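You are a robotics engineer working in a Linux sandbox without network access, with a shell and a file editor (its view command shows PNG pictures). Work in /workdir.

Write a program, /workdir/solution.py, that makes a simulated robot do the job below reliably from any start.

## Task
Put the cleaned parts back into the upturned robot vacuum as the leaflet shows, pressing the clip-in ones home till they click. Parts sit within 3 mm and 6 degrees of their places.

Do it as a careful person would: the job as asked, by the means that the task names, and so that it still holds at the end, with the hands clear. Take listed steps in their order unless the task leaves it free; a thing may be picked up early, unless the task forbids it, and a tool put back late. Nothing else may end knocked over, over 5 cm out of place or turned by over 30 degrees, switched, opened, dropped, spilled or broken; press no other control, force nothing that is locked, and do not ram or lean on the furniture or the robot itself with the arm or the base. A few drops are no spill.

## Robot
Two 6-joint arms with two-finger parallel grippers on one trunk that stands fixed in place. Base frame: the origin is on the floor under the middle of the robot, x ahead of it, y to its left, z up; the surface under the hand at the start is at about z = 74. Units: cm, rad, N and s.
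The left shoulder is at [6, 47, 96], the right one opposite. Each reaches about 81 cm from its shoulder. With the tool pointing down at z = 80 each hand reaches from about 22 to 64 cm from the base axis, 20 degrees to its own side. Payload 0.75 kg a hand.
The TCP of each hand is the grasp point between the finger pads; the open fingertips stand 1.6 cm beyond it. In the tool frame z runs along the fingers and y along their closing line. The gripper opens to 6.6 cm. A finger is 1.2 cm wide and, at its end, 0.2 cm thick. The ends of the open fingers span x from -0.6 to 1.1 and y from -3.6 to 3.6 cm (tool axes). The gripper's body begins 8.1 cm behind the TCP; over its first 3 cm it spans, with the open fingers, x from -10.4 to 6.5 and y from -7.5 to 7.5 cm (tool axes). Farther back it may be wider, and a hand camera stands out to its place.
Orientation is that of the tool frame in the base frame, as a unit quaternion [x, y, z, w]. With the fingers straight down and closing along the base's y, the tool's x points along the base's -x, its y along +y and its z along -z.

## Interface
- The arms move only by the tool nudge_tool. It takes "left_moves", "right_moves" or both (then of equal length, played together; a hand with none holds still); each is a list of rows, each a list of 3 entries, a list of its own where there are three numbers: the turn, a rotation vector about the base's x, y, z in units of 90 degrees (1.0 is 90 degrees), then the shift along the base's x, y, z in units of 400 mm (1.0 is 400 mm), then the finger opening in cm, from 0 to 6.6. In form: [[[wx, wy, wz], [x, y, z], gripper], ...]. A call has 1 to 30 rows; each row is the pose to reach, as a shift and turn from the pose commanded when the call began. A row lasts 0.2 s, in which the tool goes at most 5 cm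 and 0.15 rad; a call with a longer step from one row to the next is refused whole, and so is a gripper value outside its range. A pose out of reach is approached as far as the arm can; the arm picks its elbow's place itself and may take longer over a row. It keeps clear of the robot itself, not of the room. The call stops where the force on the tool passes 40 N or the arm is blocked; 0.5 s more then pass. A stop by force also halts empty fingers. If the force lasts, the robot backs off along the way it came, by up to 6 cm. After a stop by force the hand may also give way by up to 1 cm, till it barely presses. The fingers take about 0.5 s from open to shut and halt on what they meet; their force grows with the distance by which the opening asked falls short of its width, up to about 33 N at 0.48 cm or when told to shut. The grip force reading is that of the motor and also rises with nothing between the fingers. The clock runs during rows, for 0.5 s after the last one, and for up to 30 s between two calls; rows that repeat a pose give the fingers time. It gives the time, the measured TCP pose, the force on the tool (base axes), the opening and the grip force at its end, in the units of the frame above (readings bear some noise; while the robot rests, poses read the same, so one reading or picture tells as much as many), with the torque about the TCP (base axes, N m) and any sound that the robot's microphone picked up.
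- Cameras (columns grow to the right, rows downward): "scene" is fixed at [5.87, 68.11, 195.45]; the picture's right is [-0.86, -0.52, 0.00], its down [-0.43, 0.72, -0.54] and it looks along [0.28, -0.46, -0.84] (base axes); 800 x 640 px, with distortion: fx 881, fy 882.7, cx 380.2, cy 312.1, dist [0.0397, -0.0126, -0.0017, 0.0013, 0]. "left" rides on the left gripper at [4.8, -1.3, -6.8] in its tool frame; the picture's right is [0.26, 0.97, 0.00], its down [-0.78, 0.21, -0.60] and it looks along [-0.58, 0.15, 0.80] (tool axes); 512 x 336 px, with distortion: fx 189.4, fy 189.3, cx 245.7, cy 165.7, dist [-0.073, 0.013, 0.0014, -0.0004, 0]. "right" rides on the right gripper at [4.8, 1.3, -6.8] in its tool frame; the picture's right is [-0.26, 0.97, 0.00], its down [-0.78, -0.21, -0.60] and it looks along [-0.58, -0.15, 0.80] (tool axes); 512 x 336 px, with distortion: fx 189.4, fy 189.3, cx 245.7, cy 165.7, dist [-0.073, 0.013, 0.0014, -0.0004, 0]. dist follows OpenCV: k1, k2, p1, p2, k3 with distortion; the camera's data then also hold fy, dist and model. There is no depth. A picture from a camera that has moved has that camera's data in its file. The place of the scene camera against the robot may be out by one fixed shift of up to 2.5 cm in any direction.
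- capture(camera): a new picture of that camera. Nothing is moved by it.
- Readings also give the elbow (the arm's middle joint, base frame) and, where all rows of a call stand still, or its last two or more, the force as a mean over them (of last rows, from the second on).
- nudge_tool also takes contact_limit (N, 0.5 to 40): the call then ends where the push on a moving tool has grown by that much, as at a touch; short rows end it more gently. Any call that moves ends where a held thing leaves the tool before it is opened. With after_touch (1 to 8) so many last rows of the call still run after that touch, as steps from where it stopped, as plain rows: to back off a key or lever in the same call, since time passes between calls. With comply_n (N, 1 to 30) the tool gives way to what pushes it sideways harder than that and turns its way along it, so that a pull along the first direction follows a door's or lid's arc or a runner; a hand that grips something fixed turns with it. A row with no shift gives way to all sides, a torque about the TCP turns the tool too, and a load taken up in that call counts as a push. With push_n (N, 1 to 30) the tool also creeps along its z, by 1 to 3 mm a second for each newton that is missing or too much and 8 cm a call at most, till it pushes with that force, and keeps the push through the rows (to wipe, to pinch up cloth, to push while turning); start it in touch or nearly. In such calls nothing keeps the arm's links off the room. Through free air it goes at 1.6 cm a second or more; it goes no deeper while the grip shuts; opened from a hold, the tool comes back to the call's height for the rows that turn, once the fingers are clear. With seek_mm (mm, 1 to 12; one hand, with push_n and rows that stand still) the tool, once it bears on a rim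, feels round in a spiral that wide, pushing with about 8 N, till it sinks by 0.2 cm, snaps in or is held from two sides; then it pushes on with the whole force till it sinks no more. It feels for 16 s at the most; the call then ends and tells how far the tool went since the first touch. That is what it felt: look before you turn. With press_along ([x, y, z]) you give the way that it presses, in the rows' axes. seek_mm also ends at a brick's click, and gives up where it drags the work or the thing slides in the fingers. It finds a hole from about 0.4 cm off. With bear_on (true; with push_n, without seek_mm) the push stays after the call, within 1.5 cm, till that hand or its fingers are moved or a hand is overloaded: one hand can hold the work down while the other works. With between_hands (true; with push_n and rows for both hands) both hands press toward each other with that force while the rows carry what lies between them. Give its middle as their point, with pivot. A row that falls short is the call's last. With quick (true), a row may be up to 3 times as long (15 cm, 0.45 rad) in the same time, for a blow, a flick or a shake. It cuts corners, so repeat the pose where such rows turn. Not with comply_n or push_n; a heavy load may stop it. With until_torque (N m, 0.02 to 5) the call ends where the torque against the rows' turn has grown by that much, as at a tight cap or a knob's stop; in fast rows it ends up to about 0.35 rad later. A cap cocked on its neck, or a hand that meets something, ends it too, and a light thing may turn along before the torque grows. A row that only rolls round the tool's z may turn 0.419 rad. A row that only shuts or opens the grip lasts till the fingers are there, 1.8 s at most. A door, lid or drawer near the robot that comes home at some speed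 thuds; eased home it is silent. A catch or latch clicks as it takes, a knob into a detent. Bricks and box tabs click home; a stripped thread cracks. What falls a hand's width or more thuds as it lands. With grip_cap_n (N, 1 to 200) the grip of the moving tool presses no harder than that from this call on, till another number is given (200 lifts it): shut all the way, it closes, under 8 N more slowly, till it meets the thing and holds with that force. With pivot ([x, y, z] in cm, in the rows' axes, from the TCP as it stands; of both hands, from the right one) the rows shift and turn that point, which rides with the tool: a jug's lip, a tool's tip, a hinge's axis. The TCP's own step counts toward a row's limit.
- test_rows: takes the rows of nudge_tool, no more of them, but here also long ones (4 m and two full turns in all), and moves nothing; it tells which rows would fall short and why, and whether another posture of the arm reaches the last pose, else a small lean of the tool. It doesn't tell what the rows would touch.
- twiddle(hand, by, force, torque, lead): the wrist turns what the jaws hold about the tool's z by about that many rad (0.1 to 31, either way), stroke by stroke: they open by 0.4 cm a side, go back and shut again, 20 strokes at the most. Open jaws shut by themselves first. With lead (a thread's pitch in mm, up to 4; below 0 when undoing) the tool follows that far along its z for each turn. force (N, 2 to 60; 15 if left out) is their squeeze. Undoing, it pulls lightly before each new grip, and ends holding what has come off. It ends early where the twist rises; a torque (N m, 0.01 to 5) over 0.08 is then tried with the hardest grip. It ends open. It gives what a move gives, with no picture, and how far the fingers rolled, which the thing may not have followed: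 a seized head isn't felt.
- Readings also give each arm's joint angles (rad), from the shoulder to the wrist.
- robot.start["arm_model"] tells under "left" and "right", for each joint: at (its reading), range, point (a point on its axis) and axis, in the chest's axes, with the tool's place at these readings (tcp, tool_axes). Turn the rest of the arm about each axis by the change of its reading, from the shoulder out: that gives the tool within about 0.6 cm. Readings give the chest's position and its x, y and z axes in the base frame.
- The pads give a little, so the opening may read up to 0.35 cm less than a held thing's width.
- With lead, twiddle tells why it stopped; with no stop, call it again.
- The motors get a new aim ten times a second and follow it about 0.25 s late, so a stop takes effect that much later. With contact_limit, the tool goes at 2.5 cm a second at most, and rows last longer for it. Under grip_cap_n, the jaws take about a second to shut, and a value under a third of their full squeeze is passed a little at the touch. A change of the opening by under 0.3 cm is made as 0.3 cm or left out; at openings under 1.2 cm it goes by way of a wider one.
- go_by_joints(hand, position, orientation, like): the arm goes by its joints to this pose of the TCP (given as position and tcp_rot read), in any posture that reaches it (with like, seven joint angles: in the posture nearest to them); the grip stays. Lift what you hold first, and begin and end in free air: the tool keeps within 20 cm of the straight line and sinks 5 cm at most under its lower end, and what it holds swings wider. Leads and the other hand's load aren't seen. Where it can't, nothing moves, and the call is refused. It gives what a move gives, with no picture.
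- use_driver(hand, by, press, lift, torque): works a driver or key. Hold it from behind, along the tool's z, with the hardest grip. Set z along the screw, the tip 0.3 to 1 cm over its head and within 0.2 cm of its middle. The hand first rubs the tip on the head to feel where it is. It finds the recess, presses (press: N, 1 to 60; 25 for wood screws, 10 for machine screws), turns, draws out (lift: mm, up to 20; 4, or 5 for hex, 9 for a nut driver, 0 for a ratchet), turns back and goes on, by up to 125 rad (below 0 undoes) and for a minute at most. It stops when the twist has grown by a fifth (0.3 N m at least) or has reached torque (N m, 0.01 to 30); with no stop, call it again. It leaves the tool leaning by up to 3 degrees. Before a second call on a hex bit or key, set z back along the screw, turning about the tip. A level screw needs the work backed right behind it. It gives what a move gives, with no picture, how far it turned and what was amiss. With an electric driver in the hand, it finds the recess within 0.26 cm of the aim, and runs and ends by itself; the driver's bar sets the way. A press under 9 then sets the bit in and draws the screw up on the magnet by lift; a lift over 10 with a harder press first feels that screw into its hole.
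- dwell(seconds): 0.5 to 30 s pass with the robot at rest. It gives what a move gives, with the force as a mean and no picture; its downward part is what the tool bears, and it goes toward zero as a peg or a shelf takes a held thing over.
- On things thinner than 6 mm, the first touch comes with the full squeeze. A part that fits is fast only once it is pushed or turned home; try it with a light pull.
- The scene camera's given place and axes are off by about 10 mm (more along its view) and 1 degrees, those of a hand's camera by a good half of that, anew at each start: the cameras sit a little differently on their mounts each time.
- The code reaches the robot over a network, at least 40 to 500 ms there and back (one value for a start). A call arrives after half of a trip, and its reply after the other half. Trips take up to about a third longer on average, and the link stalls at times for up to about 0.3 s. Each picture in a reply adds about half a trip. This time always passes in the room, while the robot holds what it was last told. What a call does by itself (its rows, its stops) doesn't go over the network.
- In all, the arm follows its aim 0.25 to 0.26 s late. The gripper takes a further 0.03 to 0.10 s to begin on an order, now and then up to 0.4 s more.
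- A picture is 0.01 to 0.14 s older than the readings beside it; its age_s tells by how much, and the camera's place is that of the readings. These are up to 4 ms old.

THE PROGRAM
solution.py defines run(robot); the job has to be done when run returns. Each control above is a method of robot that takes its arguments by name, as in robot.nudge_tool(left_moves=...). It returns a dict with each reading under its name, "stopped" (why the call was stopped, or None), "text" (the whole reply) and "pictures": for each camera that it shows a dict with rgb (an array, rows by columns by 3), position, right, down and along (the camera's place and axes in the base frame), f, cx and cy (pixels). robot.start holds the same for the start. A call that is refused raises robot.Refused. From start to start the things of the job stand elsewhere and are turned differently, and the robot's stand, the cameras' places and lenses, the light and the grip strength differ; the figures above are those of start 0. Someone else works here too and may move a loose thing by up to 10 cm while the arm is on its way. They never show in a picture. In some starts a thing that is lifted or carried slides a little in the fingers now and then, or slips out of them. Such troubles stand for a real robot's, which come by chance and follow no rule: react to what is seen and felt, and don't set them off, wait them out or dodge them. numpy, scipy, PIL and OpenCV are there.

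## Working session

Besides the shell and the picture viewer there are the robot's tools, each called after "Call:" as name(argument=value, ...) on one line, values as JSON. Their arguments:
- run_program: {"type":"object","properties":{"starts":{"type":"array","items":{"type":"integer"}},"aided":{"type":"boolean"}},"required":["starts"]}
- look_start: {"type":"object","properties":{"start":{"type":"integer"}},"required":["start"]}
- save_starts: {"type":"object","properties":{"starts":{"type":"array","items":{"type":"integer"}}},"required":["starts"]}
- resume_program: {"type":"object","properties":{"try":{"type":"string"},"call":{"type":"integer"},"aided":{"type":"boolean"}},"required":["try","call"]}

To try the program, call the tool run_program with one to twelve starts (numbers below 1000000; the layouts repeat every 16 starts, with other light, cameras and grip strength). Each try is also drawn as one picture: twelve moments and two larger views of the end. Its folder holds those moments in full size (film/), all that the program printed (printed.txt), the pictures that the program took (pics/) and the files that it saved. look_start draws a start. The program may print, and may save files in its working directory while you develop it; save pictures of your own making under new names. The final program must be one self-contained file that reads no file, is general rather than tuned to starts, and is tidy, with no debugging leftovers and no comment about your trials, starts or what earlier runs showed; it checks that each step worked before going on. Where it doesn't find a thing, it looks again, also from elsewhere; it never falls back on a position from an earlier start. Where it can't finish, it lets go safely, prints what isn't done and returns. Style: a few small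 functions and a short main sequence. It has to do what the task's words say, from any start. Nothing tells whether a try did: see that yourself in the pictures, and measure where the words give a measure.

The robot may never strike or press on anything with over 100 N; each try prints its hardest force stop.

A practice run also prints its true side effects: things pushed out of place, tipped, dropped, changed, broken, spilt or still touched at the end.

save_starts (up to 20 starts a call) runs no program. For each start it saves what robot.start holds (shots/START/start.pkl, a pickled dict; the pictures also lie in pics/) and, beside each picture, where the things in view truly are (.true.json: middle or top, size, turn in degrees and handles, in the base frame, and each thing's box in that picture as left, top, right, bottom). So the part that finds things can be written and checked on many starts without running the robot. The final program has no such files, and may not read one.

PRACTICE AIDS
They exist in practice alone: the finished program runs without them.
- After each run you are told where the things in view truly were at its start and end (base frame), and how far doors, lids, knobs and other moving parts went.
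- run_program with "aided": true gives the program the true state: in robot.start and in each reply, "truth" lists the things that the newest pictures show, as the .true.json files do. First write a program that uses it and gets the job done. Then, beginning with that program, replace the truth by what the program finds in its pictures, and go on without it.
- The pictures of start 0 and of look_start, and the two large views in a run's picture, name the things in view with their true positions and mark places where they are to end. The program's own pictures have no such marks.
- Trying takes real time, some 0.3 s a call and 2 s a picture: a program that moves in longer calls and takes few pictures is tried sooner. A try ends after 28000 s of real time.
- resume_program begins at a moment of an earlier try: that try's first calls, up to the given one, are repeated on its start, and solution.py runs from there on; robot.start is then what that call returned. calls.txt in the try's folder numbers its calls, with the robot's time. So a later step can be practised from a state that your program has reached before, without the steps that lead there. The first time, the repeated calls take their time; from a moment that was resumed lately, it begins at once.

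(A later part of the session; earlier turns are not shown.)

```bash
cd /workdir; cat src/a_geometry.py src/b_vision.py
```

```text
"""Put the cleaned parts back into the upturned robot vacuum, in the leaflet's order.

Lengths are in cm and poses are 4 x 4 matrices. Everything is found by fitting edge models to the pictures.
"""
import cv2
import numpy as np
from scipy.optimize import least_squares
from scipy.spatial import ConvexHull

X, Y, Z = np.eye(3)


class Trouble(Exception):
    """A step did not work out."""


# ---------------------------------------------------------------- poses

def unit(v):
    return v / (np.linalg.norm(v, axis=-1, keepdims=True) + 1e-12)


def pose(at=(0, 0, 0), turn=np.eye(3)):
    T = np.eye(4)
    T[:3, :3], T[:3, 3] = turn, at
    return T


def twist(x):
    return pose(x[:3], cv2.Rodrigues(np.array(x[3:], float))[0])


def untwist(T):
    R = T[:3, :3]
    sine = np.array([R[2, 1] - R[1, 2], R[0, 2] - R[2, 0], R[1, 0] - R[0, 1]]) / 2
    angle = np.arctan2(np.linalg.norm(sine), (np.trace(R) - 1) / 2)
    return np.r_[T[:3, 3], unit(sine) * angle if angle < 3 else cv2.Rodrigues(R.copy())[0][:, 0]]


def spin(axis, degrees):
    return twist(np.r_[0, 0, 0, np.radians(degrees) * np.asarray(axis)])


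def inv(T):
    return pose(-T[:3, :3].T @ T[:3, 3], T[:3, :3].T)


def apply(T, points):
    return np.asarray(points) @ T[:3, :3].T + T[:3, 3]


def apart(A, B):
    """Distance and angle (degrees) between two poses."""
    x = untwist(inv(A) @ B)
    return np.linalg.norm(x[:3]), np.degrees(np.linalg.norm(x[3:]))


def heading(T):
    return np.degrees(np.arctan2(T[1, 0], T[0, 0]))


def loose(shift, turn):
    """Information matrix of a pose that may be off by so many cm and degrees."""
    return np.diag(1 / np.r_[np.broadcast_to(shift, 3), np.radians(np.broadcast_to(turn, 3))] ** 2)


def both(half, middle=0.0):
    return middle - half, middle + half


def lattice(xs, ys, zs):
    return np.stack(np.meshgrid(xs, ys, zs, indexing="ij"), -1).reshape(-1, 3).astype(float)


def steps(half, step):
    return np.arange(-half, half + step / 2, step)


# ---------------------------------------------------------------- edge models

SOLID, ROUND, MARK = range(3)   # a corner of a body, a mere outline, a line drawn on a face
BLACK, DARK, HOLLOW, PALE, WHITE, ANY, BLUE, STEEL, TEAL, GREEN, YELLOW, ORANGE, RED = range(13)
# Least and most brightness against the table, hue, saturation, and whether it is brighter than what lies around it.
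TONES = np.array([
    (0, 0.25, 185, 0, -1), (0, 0.45, 185, 0, -1), (0, 0.6, 185, 0, -1), (0.3, 1.5, 185, 0, 0), (0.35, 1.6, 185, 0, 1),
    (0, 9, 0, -1, 0), (0.1, 0.9, 192, 0.28, 0), (0.1, 0.95, 175, 0.16, 0), (0.1, 0.9, 148, 0.19, 0),
    (0.1, 0.9, 79, 0.26, 0), (0.15, 1.1, 18, 0.3, 0), (0.15, 1, 352.5, 0.35, 0), (0.1, 0.9, 331.5, 0.44, 0)])


class Shape:
    """Points along a body's edges, and the convex lumps (sets of planes) that it is made of."""

    def __init__(self, step=0.25):
        self.step, self.rows, self.lumps = step, np.zeros((0, 16)), []

    def add(self, points, along, n1, n2, radius, kind, tone, gap):
        """A row holds a point, the edge's direction, its two faces' normals, its rounding, kind, tone and spacing."""
        columns = [np.broadcast_to(c, points.shape) for c in (points, along, n1, n2)]
        self.rows = np.vstack([self.rows, np.hstack(columns + [np.tile([radius, kind, tone, gap], (len(points), 1))])])
        return self

    def count(self, length, least):
        return max(least, round(length / self.step))

    def line(self, a, b, n1, n2, radius, kind, tone):
        a, b = np.array(a, float), np.array(b, float)
        length = np.linalg.norm(b - a)
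        trim = min(0.12, length / 4)
        n = self.count(length - 2 * trim, 1)
        s = trim + (length - 2 * trim) * (np.arange(n)[:, None] + 0.5) / n
        return self.add(a + unit(b - a) * s, unit(b - a), n1, n2, radius, kind, tone, length / n)

    def ring(self, frame, size, z, radius, kind, tone, face=1):
        n = self.count(2 * np.pi * size, 12)
        a = 2 * np.pi * np.arange(n)[:, None] / n
        u, v, w = frame[:3, :3].T
        out = np.cos(a) * u + np.sin(a) * v
        return self.add(frame[:3, 3] + out * (size - radius) + w * (z - face * radius), np.cross(w, out),
                        face * w, out, radius, kind, tone, 2 * np.pi * size / n)

    def patch(self, x, y, z, tone, frame=pose()):
        for k, (u, v) in enumerate(((x, y), (y, x))):
            for side in (0, 1):
                a = np.full((2, 3), float(z))
                a[:, k], a[:, 1 - k] = u, v[side]
                self.line(*apply(frame, a), frame[:3, 2], frame[:3, 1 - k] * (2 * side - 1), 0, MARK, tone)
        return self

    def box(self, x, y, z, radius, tone, kind=SOLID):
        core = np.array([x, y, z], float) + [radius, -radius]
        for k, si, sj in np.ndindex(3, 2, 2):
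            i, j, a = (k + 1) % 3, (k + 2) % 3, np.zeros((2, 3))
            a[:, k], a[:, i], a[:, j] = core[k], core[i, si], core[j, sj]
            self.line(*a, np.eye(3)[i] * (2 * si - 1), np.eye(3)[j] * (2 * sj - 1), radius, kind, tone)
        return self.block(x, y, z, 0.03 + 0.3 * radius)

    def drum(self, frame, size, z, radius, tone, rims=(0, 1)):
        u, v, w = frame[:3, :3].T
        for end in rims:
            self.ring(frame, size, z[end], radius, SOLID, tone, 2 * end - 1)
        for n1, n2 in ((u, v), (v, -u), (-u, -v), (-v, u)):
            self.line(frame[:3, 3] + w * (z[0] + radius), frame[:3, 3] + w * (z[1] - radius), n1, n2, size, ROUND, tone)
        a = np.arange(12)[:, None] * np.pi / 6
        normals = np.r_[np.cos(a) * u + np.sin(a) * v, [-w, w]]
        far = np.r_[[0.965 * size] * 12, -z[0], z[1]] - 0.03 - 0.3 * radius
        self.lumps.append(np.c_[normals, far + normals @ frame[:3, 3]])
        return self

    def block(self, x, y, z, shrink=0.0):
        ends = np.array([x, y, z], float)
        self.lumps.append(np.c_[np.r_[-np.eye(3), np.eye(3)], np.r_[-ends[:, 0], ends[:, 1]] - shrink])
        return self

    def hull(self, points, shrink=0.0):
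        planes = np.unique(ConvexHull(points).equations.round(5), axis=0)
        self.lumps.append(np.c_[planes[:, :3], -planes[:, 3] - shrink])
        return self

    def hides(self, eye, points, margin=0.0):
        hidden, rays = np.zeros(len(points), bool), points - eye
        for planes in self.lumps:
            room = (planes[:, 3] + margin - planes[:, :3] @ eye)[:, None]
            rate = planes[:, :3] @ rays.T
            t = room / np.where(np.abs(rate) < 1e-9, 1e-9, rate)
            hidden |= np.where(rate < 0, t, 0).max(0) < np.where(rate >= 0, t, 1).min(0)
        return hidden

    def room(self, points):
        """About how far the points lie outside the body."""
        return np.min([(points @ planes[:, :3].T - planes[:, 3]).max(-1) for planes in self.lumps], axis=0)

    def extent(self):
        return np.linalg.norm(self.rows[:, :3], axis=1).max() + 1 if len(self.rows) else np.inf

    def outline(self, T, others=()):
        """Rows seen by a camera that has the body at T; for every row its point, outward way and whether it is outline."""
        p, along, n1, n2 = self.rows[:, :12].reshape(-1, 4, 3).transpose(1, 0, 2)
        radius, kind = self.rows[:, 12], self.rows[:, 13]
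        eye = inv(T)[:3, 3]
        view = unit(p - eye)
        f1, f2 = (n1 * view).sum(1) < 0, (n2 * view).sum(1) < 0
        out = np.cross(along, p - eye)
        grown = radius / np.sqrt(np.clip(1 - radius ** 2 / ((out ** 2).sum(1) + 1e-9), 0.3, 1))
        out = unit(out) * np.where((out * np.where((kind == MARK)[:, None], n2, n1 + n2)).sum(1) < 0, -1, 1)[:, None]
        rim = (f1 != f2) & (kind != MARK)
        at = p + np.where(rim[:, None], out * grown[:, None], unit(n1 + n2) * radius[:, None])
        seen = np.where(kind == MARK, (n1 * view).sum(1) < -0.15, rim | (f1 & f2 & (kind == SOLID)))
        seen = np.flatnonzero(seen & (apply(T, at)[:, 2] > 1.5))
        seen = seen[~self.hides(eye, at[seen])]
        for other, place, margin in others:
            to = inv(place)
            seen = seen[~other.hides(to[:3, 3], apply(to @ T, at[seen]), margin)]
        return seen, at, out, rim | (kind == MARK)


def likeness(rgb, tone, lenient=1.0):
    """How well colours match a tone (0 to 1), and how strongly they show it."""
    least, most, hue, full, bright = tone
    total = rgb.sum(-1) + 0.05
    u, v = (rgb[..., 0] - rgb[..., 2]) / total, (2 * rgb[..., 1] - rgb[..., 0] - rgb[..., 2]) / total / 1.732
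    along = u * np.cos(np.radians(hue)) + v * np.sin(np.radians(hue))
    across = v * np.cos(np.radians(hue)) - u * np.sin(np.radians(hue))
    coloured = ((along - np.clip(along, 0.62 * full / lenient, 1.5 * full)) / (0.15 * full + 1e-6)) ** 2
    coloured += (across / (0.012 + 0.07 * np.abs(along)) / lenient) ** 2
    grey = np.maximum(np.hypot(along - 0.02, across) - 0.03, 0) ** 2 / (0.03 * lenient ** 2) ** 2
    off = (total / 3 - np.clip(total / 3, least, most)) ** 2 / 0.1 ** 2 + np.where(full > 0, coloured, grey * (full == 0))
    return np.exp(-0.5 * off), np.where(full > 0, along, bright * total / 3)


def table_white(rgb):
    """The colour of the table, taken as the bright end of the picture's greys."""
    px = np.float32(rgb[::3, ::3].reshape(-1, 3))
    px = px[np.ptp(px, axis=1) < 0.22 * px.max(1)]
    level = px.mean(1)
    low, high = np.percentile(level, [80, 97])
    return np.median(px[(level >= low) & (level <= high)], axis=0)


class Picture:
    """A picture in units of the table's white, with the camera's place and the things that block its view."""

    def __init__(self, data, white, place=None):
        self.f, self.c = np.array([data["f"], data.get("fy", data["f"])]), np.array([data["cx"], data["cy"]])
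        self.dist, self.place, self.blocks, self.maps = np.array(data.get("dist", np.zeros(5))), place, [], {}
        if place is None:
            u, _, v = np.linalg.svd(np.array([data["right"], data["down"], data["along"]]).T)
            self.place = pose(data["position"], u @ v)
        self.rgb = cv2.GaussianBlur(np.float32(data["rgb"]), (0, 0), 0.7) / np.float32(white)

    def project(self, points):
        xy = points[..., :2] / np.maximum(points[..., 2:], 0.3)
        x, y = xy[..., 0], xy[..., 1]
        r2 = np.minimum(x * x + y * y, 3.5)
        k1, k2, p1, p2, k3 = self.dist
        xy = xy * (1 + r2 * (k1 + r2 * (k2 + r2 * k3)))[..., None]
        xy += np.stack([2 * p1 * x * y + p2 * (r2 + 2 * x * x), p1 * (r2 + 2 * y * y) + 2 * p2 * x * y], -1)
        return xy * self.f + self.c

    def inside(self, px, border=3):
        return np.all((px > border) & (px < np.array(self.rgb.shape[1::-1]) - 1 - border), axis=-1)

    def sample(self, px):
        return cv2.remap(self.rgb, np.float32(px), None, cv2.INTER_LINEAR, borderMode=cv2.BORDER_REPLICATE)

    def seen_from_camera(self, place, others):
        to = inv(self.place)
        return to @ place, [(shape, to @ T, margin) for shape, T, margin in [*self.blocks, *others]]

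    def probe(self, shape, T, others, reach):
        """Look for each edge point along its normal: places (pixels), their scores, and how the pose moves them."""
        seen, at, out, rim = shape.outline(T, others)
        px = self.project(apply(T, at[seen]))
        seen, px = seen[self.inside(px)], px[self.inside(px)]
        if len(seen) < 6:
            return None
        at, out, rim, rows = at[seen], out[seen], rim[seen], shape.rows[seen]
        along = self.project(apply(T, at + 0.01 * rows[:, 3:6])) - px
        share = np.minimum(1, np.linalg.norm(along, axis=1) * 25 * rows[:, 15]) * np.where(rim, 1, 0.3)
        along = unit(along)
        normal = along[:, ::-1] * [1, -1]
        normal *= np.sign(((self.project(apply(T, at + 0.01 * out)) - px) * normal).sum(1))[:, None]
        offsets = np.arange(-reach - 2, reach + 3)
        grid = px[:, None] + offsets[:, None] * normal[:, None]
        rgb = sum(self.sample(grid + k * along[:, None]) for k in (-1.3, 0, 1.3)) / 3
        jump = np.linalg.norm(rgb[:, 2:] - rgb[:, :-2], axis=2)
        a, b, c = jump[:, :-2], jump[:, 1:-1], jump[:, 2:]
        where = offsets[2:-2] + np.clip(0.5 * (a - c) / np.minimum(a - 2 * b + c, -1e-6), -0.5, 0.5)
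        inner, outer = rgb[:, :-4], rgb[:, 4:]
        contrast = b / (0.1 + (inner + outer).mean(2) / 2)
        score = (b >= a) * (b > c) * contrast ** 2 / (contrast ** 2 + 0.15 ** 2) * self.inside(grid[:, 2:-2], 1)
        tone = TONES[rows[:, 14].astype(int)].T[:, :, None]
        (own, strong), (beyond, weak) = likeness(inner, tone, 1.7), likeness(outer, tone, 1.7)
        score *= own * np.where(rim[:, None], np.where(strong >= weak, 1, 0.15), 0.8 * beyond)
        slope = np.stack([((self.project(apply(T, at + 0.001 * e)) - px) * normal).sum(1) for e in np.eye(3)], 1) * 1000
        return dict(J=np.c_[slope, np.cross(at, slope)], where=where, score=score, share=share, seen=seen, px=px, normal=normal)

    def fit(self, shape, expected, info, others=(), reaches=(10, 5, 3, 2), start=None):
        """Pull a shape onto the picture's edges, held by the prior (expected, info)."""
        T0, others = self.seen_from_camera(expected, others)
        T = T0 if start is None else inv(self.place) @ start
        for reach in reaches:
            found = self.probe(shape, T, others, reach)
            if found is None:
                return Fit(expected, 0.0, 0.0, np.zeros((6, 6)))
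            J, x, off = found["J"], np.zeros(6), untwist(inv(T0) @ T)
            for width in np.array([0.6, 0.45, 0.35, 0.3]) * reach + 0.2:
                where, weight = nearest_edges(found, J @ x, width)
                H = 2 * (J.T * weight) @ J
                x = np.linalg.solve(H + info, 2 * (J.T * weight) @ where - info @ off)
            T = T @ twist(x)
        amount = found["share"].sum()
        return Fit(self.place @ T, nearest_edges(found, J @ x, 1.0)[1].sum() / amount, amount, H)

    def edge_maps(self, spread):
        """For eight directions, how near each pixel is to an edge that runs that way."""
        if spread not in self.maps:
            gx, gy = (cv2.Sobel(self.rgb, cv2.CV_32F, i, 1 - i, scale=0.25) for i in (1, 0))
            level = 0.1 + cv2.blur(self.rgb, (5, 5)).mean(2)
            slopes = [np.linalg.norm(gx * np.cos(a) + gy * np.sin(a), axis=2) / level for a in np.arange(8) * np.pi / 8]
            edges = [np.float32(np.maximum(slopes[k] - 2 * slopes[k - 4], 0)) ** 2 for k in range(8)]
            edges = [cv2.dilate(e / (e + 0.12 ** 2), np.ones((spread, spread))) for e in edges]
            self.maps[spread] = np.array([cv2.GaussianBlur(e, (0, 0), spread / 2.5) for e in edges])
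        return self.maps[spread]

    def sweep(self, shape, place, shifts, spread, others=()):
        """How well the shape's outline meets edges at each of these shifts (in its own axes)."""
        T, others = self.seen_from_camera(place, others)
        seen, at, _, rim = shape.outline(T, others)
        seen = seen[rim[seen] & self.inside(self.project(apply(T, at[seen])))]
        seen = seen[::max(1, len(seen) // 120)]
        if len(seen) < 6:
            return np.zeros(len(shifts))
        points, maps = apply(T, at[seen]), self.edge_maps(spread)
        way = self.project(apply(T, at[seen] + 0.01 * shape.rows[seen, 3:6])) - self.project(points)
        bins = np.round(np.arctan2(way[:, 0], -way[:, 1]) * 8 / np.pi).astype(int) % 8
        px = np.round(self.project(points + (shifts @ T[:3, :3].T)[:, None])).astype(int)
        return maps[bins, px[..., 1].clip(0, maps.shape[1] - 1), px[..., 0].clip(0, maps.shape[2] - 1)].mean(1)

    def search(self, shape, place, info, span, turns, others=(), tries=3):
        """Fit a shape that may lie up to span cm, and any of these turns, from the given place."""
        pixel = np.linalg.norm(place[:3, 3] - self.place[:3, 3]) / self.f[0]
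        grid = steps(span, 3 * pixel)
        shifts, starts = lattice(grid, grid, [0]), []
        for turn in turns:
            score = self.sweep(shape, place @ spin(Z, turn), shifts, 5, others)
            starts.append((score.max(), place @ spin(Z, turn) @ pose(shifts[score.argmax()])))
        starts = [T for _, T in sorted(starts, key=lambda s: -s[0])[:tries]]
        return max((self.fit(shape, T, info, others, (8, 5, 3, 2)) for T in starts), key=lambda fit: fit.quality)


class Fit:
    """A pose, the share of the visible edges that agree with it, their amount, and the information they give."""

    def __init__(self, place, quality, amount, info):
        self.place, self.quality, self.amount, self.info = place, quality, amount, info


def nearest_edges(found, guess, width):
    weight = found["score"] * np.exp(-0.5 * ((found["where"] - guess[:, None]) / width) ** 2)
    best = weight.argmax(1)[:, None]
    return np.take_along_axis(found["where"], best, 1)[:, 0], np.take_along_axis(weight, best, 1)[:, 0] * found["share"]
```

```bash
cd /workdir; cat src/c_robot_model.py src/d_deck.py src/f_calibrate.py
```

```text
# ---------------------------------------------------------------- the robot's build

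SHOULDER = {"left": np.array([6.0, 47.0, 96.0]), "right": np.array([6.0, -47.0, 96.0])}
MIRROR = {"left": -1, "right": 1}
UPPER_ARM, FOREARM, HAND, BEND = 30.58, 30.0, 19.97, 0.196
TIP = 1.6                       # the fingertips stand this far beyond the TCP
WIDE = 6.6
DOWN = pose(turn=np.diag([-1.0, 1.0, -1.0]))


def about(axis, angle):
    """Rotation matrices about y (1) or z (2) for an array of angles."""
    R, i, j = np.zeros(np.shape(angle) + (3, 3)), (axis + 1) % 3, (axis + 2) % 3
    R[..., axis, axis], R[..., i, i], R[..., j, j] = 1, np.cos(angle), np.cos(angle)
    R[..., j, i], R[..., i, j] = np.sin(angle), -np.sin(angle)
    return R


def links(side, q):
    """Elbow, wrist and tool pose for joint angles (one set or many)."""
    s, (waist, shoulder, elbow, roll, wrist, turn) = MIRROR[side], np.moveaxis(q, -1, 0)
    base = about(2, s * waist)
    forearm = base @ about(1, shoulder + elbow)
    knee = SHOULDER[side] + UPPER_ARM * (base @ about(1, shoulder + BEND))[..., 2]
    centre = knee + FOREARM * forearm[..., 2]
    T = np.zeros(np.shape(waist) + (4, 4))
    T[..., :3, :3] = forearm @ about(2, s * roll) @ about(1, wrist) @ about(2, s * turn)
    T[..., :3, 3], T[..., 3, 3] = centre + HAND * T[..., :3, 2], 1
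    return knee, centre, T


def forward(side, q):
    return links(side, q)[2]


def inverse(side, T):
    """Joint angles for tool poses (one or many), elbow up and wrist bent down."""
    w = T[..., :3, 3] - HAND * T[..., :3, 2] - SHOULDER[side]
    far = np.clip(np.linalg.norm(w, axis=-1), 5, UPPER_ARM + FOREARM)
    waist, slope = np.arctan2(w[..., 1], w[..., 0]), np.arctan2(np.hypot(w[..., 0], w[..., 1]), w[..., 2])
    upper = slope - np.arccos(np.clip((UPPER_ARM ** 2 + far ** 2 - FOREARM ** 2) / (2 * UPPER_ARM * far), -1, 1))
    lower = slope + np.arccos(np.clip((FOREARM ** 2 + far ** 2 - UPPER_ARM ** 2) / (2 * FOREARM * far), -1, 1))
    M, s = np.swapaxes(about(2, waist) @ about(1, lower), -1, -2) @ T[..., :3, :3], MIRROR[side]
    return np.stack([s * waist, upper - BEND, lower - upper + BEND, s * np.arctan2(M[..., 1, 2], M[..., 0, 2]),
                     np.arccos(np.clip(M[..., 2, 2], -1, 1)), s * np.arctan2(M[..., 2, 1], -M[..., 2, 0])], -1)


def jacobian(side, q):
    """Shift and turn of the tool, in the base's axes, for each radian of each joint."""
    here, moved = forward(side, q), forward(side, q + 1e-5 * np.eye(6))
    return np.array([np.r_[(T - here)[:3, 3], untwist(T @ inv(here))[3:]] for T in moved]).T * 1e5


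def nominal_mount(side):
    s = MIRROR[side]
    u, _, v = np.linalg.svd(np.array([[-0.26 * s, 0.97, 0], [-0.78, -0.21 * s, -0.6], [-0.58, -0.15 * s, 0.8]]).T)
    return pose([4.8, 1.3 * s, -6.8], u @ v)


def finger_edges(opening):
    """The edges of the fingertips, by which a hand camera learns where it sits."""
    shape, h = Shape(0.2), opening / 2
    for k in (-1, 1):
        a, b, c, d = np.array([(-0.16, h, TIP), (0.82, h, TIP), (-0.16, h + 0.19, TIP), (0.82, h + 0.19, TIP)]) * [1, k, 1]
        A, B, C, D = np.array([(-1.57, h + 0.38, -2.4), (1.62, h + 0.38, -2.4),
                               (-0.7, h + 1.26, -0.9), (1.32, h + 1.26, -0.9)]) * [1, k, 1]
        outer, near, far = unit(np.cross([d - c, B - b, A - a], [D - c, D - b, C - a]))
        inner, outer, near, far = -k * Y, outer * np.sign(outer[1] * k), near * np.sign(near[0]), -far * np.sign(far[0])
        for u, v, n1, n2, kind in [(a, b, inner, Z, ROUND), (a, A, inner, far, ROUND), (d, D, outer, near, ROUND),
                                   (b, B, inner, near, SOLID), (c, C, outer, far, ROUND)]:
            shape.line(u, v, n1, n2, 0, kind, BLACK)
        tip = np.array([a, b, c, d])
        shape.hull(np.r_[tip, tip + 1.8 * (np.array([A, B, C, D]) - tip)], 0.06)
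    return shape


def finger_lumps(opening):
    """What the fingers hide from the hand camera."""
    shape = Shape()
    blade = [(-0.25, 0, TIP), (0.77, 0, TIP), (-0.25, 0.2, TIP), (0.77, 0.2, TIP),
             (-2.9, 0.4, -6), (2.2, 0.6, -6), (1.75, 2.2, -3), (-1.95, 2.2, -3), (-1.65, 0.35, -2.4)]
    root = [(1.75, 0.4, -1.9), (1.75, 2.2, -1.9), (2.35, 0.4, -3.5), (2.95, 2.3, -3.5), (2.35, 0.4, -7),
            (2.95, 2.3, -7), (-2.25, 0.4, -7), (-2.25, 2.3, -7), (-2.25, 2.2, -2)]
    for k in (-1, 1):
        for points in (blade, root):
            shape.hull((np.array(points) + [0, opening / 2, 0]) * [1, k, 1])
    return shape


# ---------------------------------------------------------------- the vacuum and its parts

TABLE, DECK_HEIGHT = 74.0, 7.0
ON_SIDE = pose((-2.7, 0, 1.6)) @ spin(Y, 90)


def deck_shape():
    """The upturned vacuum. Its frame lies on the deck, with y toward the dust cassette's bay."""
    s = Shape(0.4)
    for half, y in ((6.11, both(2.91, 9.28)), (7.11, both(1.49, -1.15)), (7.11, both(1.49, 2.11)), (3.71, both(2.01, -7.01))):
        s.patch(both(half), y, 0, HOLLOW)
    s.ring(pose((0, -12.4, 0)), 1.66, 0, 0, MARK, HOLLOW).ring(pose(), 15.15, 0, 0, MARK, PALE)
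    s.patch((7.2, 10.05), (6.2, 10.03), 0, WHITE)
    for k in (-1, 1):
        s.patch(both(1.71, 11.3 * k), both(4.01, 0.48), 0, HOLLOW).patch(both(0.37, 8 * k), both(1.21, 0.48), 0, HOLLOW)
        s.patch(both(0.79, 12.39 * k), both(0.49, -5.9), 0.05, HOLLOW).patch(both(0.685, 3.6 * k), both(0.99, -12.2), 0.05, ANY)
        s.drum(pose((9.02 * k, -9.69, 0)), 0.27, (0, 0.88), 0.1, ANY, rims=(1,))
    return s


def slab(x, y, z, radius, tone, kind=SOLID):
    return Shape().box(both(x), both(y), (0, z), radius, tone, kind)


def plate_on_plug(plate, plug, tone):
    return slab(*plug, 0.8, 0.05, tone, ROUND).box(both(plate[0]), both(plate[1]), (0.8, 1), 0.05, tone, ROUND)


def window(shape, x, y, z, kind, tone, face=Z):
    """The four edges round an opening."""
    for (a, b), normal in zip([((x[0], y[0]), (x[1], y[0])), ((x[0], y[1]), (x[1], y[1])),
                               ((x[0], y[0]), (x[0], y[1])), ((x[1], y[0]), (x[1], y[1]))], (Y, -Y, X, -X)):
        shape.line((*a, z), (*b, z), face, normal, 0, kind, tone)
    return shape


def roller_shape(tone):
    s = Shape().drum(pose((0, 0, 1.4)) @ spin(Y, 90), 1.31, both(6.23), 0, tone, rims=())
    return s.box((-7, -6.23), both(1.39), (0, 2.8), 0.2, DARK).box((6.23, 7), both(1.39), (0, 2.8), 0.2, DARK)


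def guard_shape():
    s = Shape(0.35).box(both(8.5), both(3.8), (0.78, 1.8), 0.04, YELLOW, ROUND)
    s.lumps.clear()
    window(s, both(6.03), both(3.23), 1.8, ROUND, YELLOW).box(both(6.2), both(0.39), (1.4, 2.4), 0.04, YELLOW, ROUND)
    for k in (-1, 1):
        s.line((-7.3, 3.23 * k, 0.78), (7.3, 3.23 * k, 0.78), -Z, -k * Y, 0, ROUND, YELLOW)
        s.block(both(8.5), both(0.28, 3.52 * k), (0.78, 1.8), 0.04).block(both(0.6, 7.9 * k), both(3.8), (0.78, 1.8), 0.04)
        s.block(both(1.2, 7.23 * k), both(3.8), (1.55, 1.8), 0.04).box(both(0.27, 8 * k), both(1.1), (0, 0.78), 0.03, DARK, ROUND)
    return s


def cassette_shape():
    s = slab(6, 2.8, 4, 0.04, STEEL)
    s.lumps.clear()
    for k in (-1, 1):
        window(s, both(2.82, 2.93 * k), both(2.53), 4, SOLID, STEEL)
        s.block(both(6), both(0.135, 2.665 * k), (0, 4), 0.04).block(both(0.125, 5.875 * k), both(2.8), (0, 4), 0.04)
    return s.block(both(0.11), both(2.8), (0, 4), 0.04).block(both(6), both(2.8), (0, 0.25), 0.04)


def wheel_shape():
    axle = pose((0, 0, 2.8)) @ spin(Y, 90)
    s = slab(1.62, 3.91, 3, 0.22, DARK).drum(axle, 2.6, both(0.95), 0.4, DARK)
    return s.ring(axle, 1.71, 0.95, 0, MARK, WHITE).ring(axle, 1.71, -0.95, 0, MARK, WHITE, -1)


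def caster_shape():
    return Shape(0.15).drum(pose(), 1.52, (0, 2.35), 0.15, PALE).drum(pose((0, 0, 2.28)) @ spin(Y, 90), 1.11, both(0.92), 0.7, DARK)


def brush_shape():
    s = Shape(0.15).drum(pose(), 1.09, (0, 1.65), 0.08, ORANGE)
    for k in (-1, 1):
        s.drum(pose((0, 0, 1)) @ spin(Y, 90 * k), 0.24, (1, 2.2), 0.05, ORANGE, rims=(1,))
        a, b, c, d = [(k * x, y, 1.12) for x, y in ((2.2, -0.08), (4.6, -0.45), (4.6, 0.45), (2.2, 0.08))]
        s.line(a, b, Z, -Y, 0, MARK, DARK).line(b, c, Z, k * X, 0, MARK, DARK).line(c, d, Z, Y, 0, MARK, DARK)
        s.block(both(1.2, 3.4 * k), both(0.3), (1, 1.1), 0.03)
    return s


class Grasp:
    """The tool's pose in a part's frame, the part's width there, and how much worse than the best grasp it is."""

    def __init__(self, tool, width, cost):
        self.tool, self.width, self.cost = tool, width, cost
        self.opening, self.release = min(WIDE, width + 1.8), min(WIDE, width + 0.8)


def pinches(turns, points, width, cost=0.0, pitches=steps(55, 5), past=None):
    """Grasps that close along y, turned by turns. The fingertips end at the point's height, or so far past the point."""
    grasps = []
    for turn, point, pitch in [(t + flip, p, a) for t in turns for flip in (0, 180) for p in points for a in pitches]:
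        raised = 0.49 * abs(np.sin(np.radians(pitch))) if past is None else 0
        tool = pose(np.add(point, raised * Z)) @ spin(Z, turn) @ spin(Y, pitch) @ DOWN @ pose((-0.33, 0, (past or 0) - TIP))
        grasps.append(Grasp(tool, width, cost + 0.3 * np.hypot(*point[:2])))
    return grasps


class Kind:
    """A kind of part. Its frame lies in the middle of its underside, as it is to sit in the vacuum."""

    def __init__(self, name, shape, size, tone, grasps, turns=(0, 180), rests=(pose(),)):
        self.name, self.shape, self.size, self.tone = name, shape, np.array(size), tone
        self.grasps, self.turns, self.rests = grasps, turns, rests


def along(offsets, height):
    return [(x, 0, height) for x in offsets]


def filter_grasps():
    return pinches([0], [(0, 0, 0.55)], 4.6) + pinches([90], [(0, 0, 0.55)], 5.2, 0.3)


DECK = deck_shape()
BATTERY = Kind("battery pack", slab(3.6, 1.9, 2.03, 0.3, BLUE).patch(both(2.53), both(1.22), 2.05, WHITE), (7.2, 3.8, 2), BLUE,
               pinches([0], along((0, -1.5, 1.5), 0.95), 3.8))
COVER = Kind("battery cover", plate_on_plug((4.2, 2.5), (3.6, 1.9), DARK), (8.4, 5, 1), DARK, pinches([0], along((0, -2, 2), 0.4), 5))
GREEN_ROLLER, RED_ROLLER = (Kind(name + " roller", roller_shape(tone), (14, 2.8, 2.8), tone, pinches([0], along((0, -2, 2), 0.9), 2.6))
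                            for name, tone in (("green", GREEN), ("red", RED)))
GUARD = Kind("roller guard", guard_shape(), (17, 7.6, 2.4), YELLOW, pinches([0], along((0, -2, 2), 1.5), 0.8))
CASSETTE = Kind("dust cassette", cassette_shape(), (12, 5.6, 4), STEEL,
                pinches([0], along((0, -2, 2, -4, 4), 2.4), 5.6) + pinches([90], [(0, 0, 2.7)], 0.25, 0.5, steps(45, 5)), turns=(0,))
FOAM = Kind("foam filter", slab(2.6, 2.3, 1.3, 0.08, DARK), (5.2, 4.6, 1.3), DARK, filter_grasps())
PLEATED = Kind("pleated filter", window(slab(2.6, 2.3, 1.4, 0.05, TEAL), both(2.31), both(2), 1.4, MARK, TEAL), (5.2, 4.6, 1.4), TEAL,
               filter_grasps())
LID = Kind("cassette lid", plate_on_plug((6, 2.8), (5.6, 2.4), STEEL), (12, 5.6, 1), STEEL, pinches([0], along((0, -2, 2, -4, 4), 0.35), 5.6))
BRUSH = Kind("side brush", brush_shape(), (9.2, 2.2, 1.7), ORANGE, pinches([0, -25, 25], [(0, 0, 0.5)], 2.2), turns=range(0, 360, 15))
CASTER = Kind("swivel caster", caster_shape(), (3.1, 3.1, 3.4), DARK, pinches(range(0, 180, 30), [(0, 0, 1.2)], 3.1), turns=range(0, 360, 15))
WHEEL = Kind("wheel unit", wheel_shape(), (3.2, 7.8, 5.4), DARK,
             pinches([90], [(0, 0, 3.4)], 1.9) + pinches([0], [(0, 0, 3.6)], 4.95, 0.5, steps(100, 5), past=0.4),
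             rests=(pose(), ON_SIDE))

# The leaflet's steps: the part, and where on the deck it is to sit.
STEPS = [(BATTERY, (0, -7.01, -2.8)), (COVER, (0, -7.01, -0.8)), (GREEN_ROLLER, (0, 2.11, -2.2)), (RED_ROLLER, (0, -1.15, -2.2)),
         (GUARD, (0, 0.48, -0.8)), (CASSETTE, (0, 9.28, -3.5)), (FOAM, (2.93, 9.28, -3.25)), (PLEATED, (2.93, 9.28, -1.95)),
         (LID, (0, 9.28, -0.3)), (BRUSH, (9.02, -9.69, 0)), (BRUSH, (-9.02, -9.69, 0)), (CASTER, (0, -12.4, -1.5)),
         (WHEEL, (11.3, 0.48, -3)), (WHEEL, (-11.3, 0.48, -3))]


# ---------------------------------------------------------------- calibration

MOUNT_PLAY = loose((0.6, 0.6, 0.8), 0.5)
JOINT_PLAY = np.radians([1.2, 0.7, 0.7, 2.5, 1.2, 2.5])


def fit_mount(side, shots):
    """Where a hand camera sits on its gripper, from pictures of the fingers: the pose and its information."""
    shifts = lattice(steps(2.0, 0.2), steps(1.6, 0.2), steps(2.4, 0.3))
    shots = [(picture, finger_edges(opening)) for picture, opening in shots]
    for picture, _ in shots:
        picture.place, picture.blocks = nominal_mount(side), []
    score = np.mean([picture.sweep(shape, pose(), shifts, 7) for picture, shape in shots], axis=0)
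    score -= 0.003 * (shifts ** 2 @ np.diag(MOUNT_PLAY)[:3])
    best = []
    for _ in range(5):
        start = shifts[score.argmax()]
        score[np.linalg.norm(shifts - start, axis=1) < 0.5] = 0
        best.append([picture.fit(shape, pose(), MOUNT_PLAY, (), (8, 5, 3, 2), pose(start)) for picture, shape in shots])
    fits = max(best, key=lambda fits: sum(fit.quality for fit in fits))
    if np.mean([fit.quality for fit in fits]) < 0.45:
        raise Trouble(f"the {side} camera does not show its fingers")
    info = sum(fit.info for fit in fits) + MOUNT_PLAY
    off = np.linalg.solve(info, sum((fit.info + MOUNT_PLAY) @ untwist(fit.place) for fit in fits))
    return inv(twist(off)) @ nominal_mount(side), info


def whitener(info, shift, turn):
    """A matrix that scales a pose's error to its standard deviations, with a floor under them."""
    return np.linalg.cholesky(np.linalg.inv(np.linalg.inv(info + loose(30, 60)) + np.linalg.inv(loose(shift, turn)))).T


def fit_arms(mounts, views, deck):
    """The joints' zero errors, the cameras' mounts and the deck's place that explain all views of the deck.

    A view is (side, joint readings, the deck as the camera has it, that fit's information)."""
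    sides = list(mounts)
    scales = [whitener(info, 0.03, 0.08) for *_, info in views]
    holds = [whitener(mounts[side][1], 0.04, 0.15) for side in sides]

    def unpack(x):
        arms = {side: (x[4 + 12 * k:][:6], inv(twist(x[10 + 12 * k:][:6])) @ mounts[side][0]) for k, side in enumerate(sides)}
        return arms, deck @ twist(np.r_[x[:3], 0, 0, x[3]])

    def errors(x):
        arms, place = unpack(x)
        seen = [scale @ untwist(inv(T) @ inv(forward(side, q + arms[side][0]) @ arms[side][1]) @ place)
                for (side, q, T, _), scale in zip(views, scales)]
        seen = [e / (1 + (e @ e) / 40) ** 0.4 for e in seen]
        held = [np.r_[x[4 + 12 * k:][:6] / JOINT_PLAY, hold @ x[10 + 12 * k:][:6]] for k, hold in enumerate(holds)]
        return np.concatenate(seen + held + [x[:4] / [5, 5, 0.15, 0.2]])

    found = least_squares(errors, np.zeros(4 + 12 * len(sides)), x_scale="jac")
    return *unpack(found.x), np.linalg.norm(found.fun[:6 * len(views)].reshape(-1, 6), axis=1)


def find_deck(arm):
    """Look ahead of the robot for the vacuum, from more places and for more turns if need be."""
    for turns in (steps(15, 5), steps(180, 6)):
        for x, y in ((42, -4), (52, -4), (42, 10), (42, -18)):
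            arm.travel(arm.facing((x, y, TABLE + DECK_HEIGHT), 32, pitch=5 if x < 50 else 20))
            picture = arm.look()
            guess = pose((x, y, TABLE + DECK_HEIGHT)) @ spin(Z, -90)
            fit = picture.search(DECK, guess, loose(2, 5), 16, turns, tries=6)
            fit = picture.fit(DECK, fit.place, loose(2, 5), (), (8, 5, 3, 2))
            if fit.quality > 0.6 and fit.amount > 100:
                return pose((*fit.place[:2, 3], TABLE + DECK_HEIGHT)) @ spin(Z, heading(fit.place))
    raise Trouble("the vacuum is nowhere to be seen")


def calibrate(arms):
    """Learn each camera's mount and each joint's zero error from views of the deck. Gives the deck's place."""
    mounts, views, deck = {}, [], None
    for arm in arms:
        shots = []
        for opening in (WIDE, 4.4, 2.2):
            arm.grip(opening, 3)
            shots.append((arm.look(), arm.width))
        mounts[arm.side] = fit_mount(arm.side, shots)
        arm.mount = mounts[arm.side][0]
        arm.park()
    for arm in arms:
        deck = find_deck(arm) if deck is None else deck
        target = deck[:3, 3] + 4 * unit((SHOULDER[arm.side] - deck[:3, 3]) * [1, 1, 0])
        for roll, pitch, turn in ((0, 0, 0), (20, 25, -60), (-20, 10, -125), (0, -15, -30), (-20, 25, 60), (20, 10, 125), (0, 35, 20)):
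            choices = [arm.facing(target, far, roll, pitch + more, turn) for more in (0, 10, 20, 30) for far in (22, 27)]
            choices = [T for T in choices if strain(arm.side, T) < 7 and apply(T, TIP * Z)[2] > CRUISE - 3]
            if choices:
                arm.travel(choices[0])
                picture = arm.look()
                fit = picture.search(DECK, deck, loose(2, 5), 5, steps(8, 4))
                fit = picture.fit(DECK, fit.place, loose(2, 5), (), (6, 4, 3, 2))
                if fit.quality > 0.55:
                    views.append((arm.side, arm.q, inv(picture.place) @ fit.place, fit.info))
        arm.park()
    found, deck, errors = fit_arms(mounts, views, deck)
    for arm in arms:
        arm.zero, arm.mount = found[arm.side]
        if sum(view[0] == arm.side and error < 5 for view, error in zip(views, errors)) < 3:
            raise Trouble(f"the {arm.side} arm could not be calibrated")
    return deck
```

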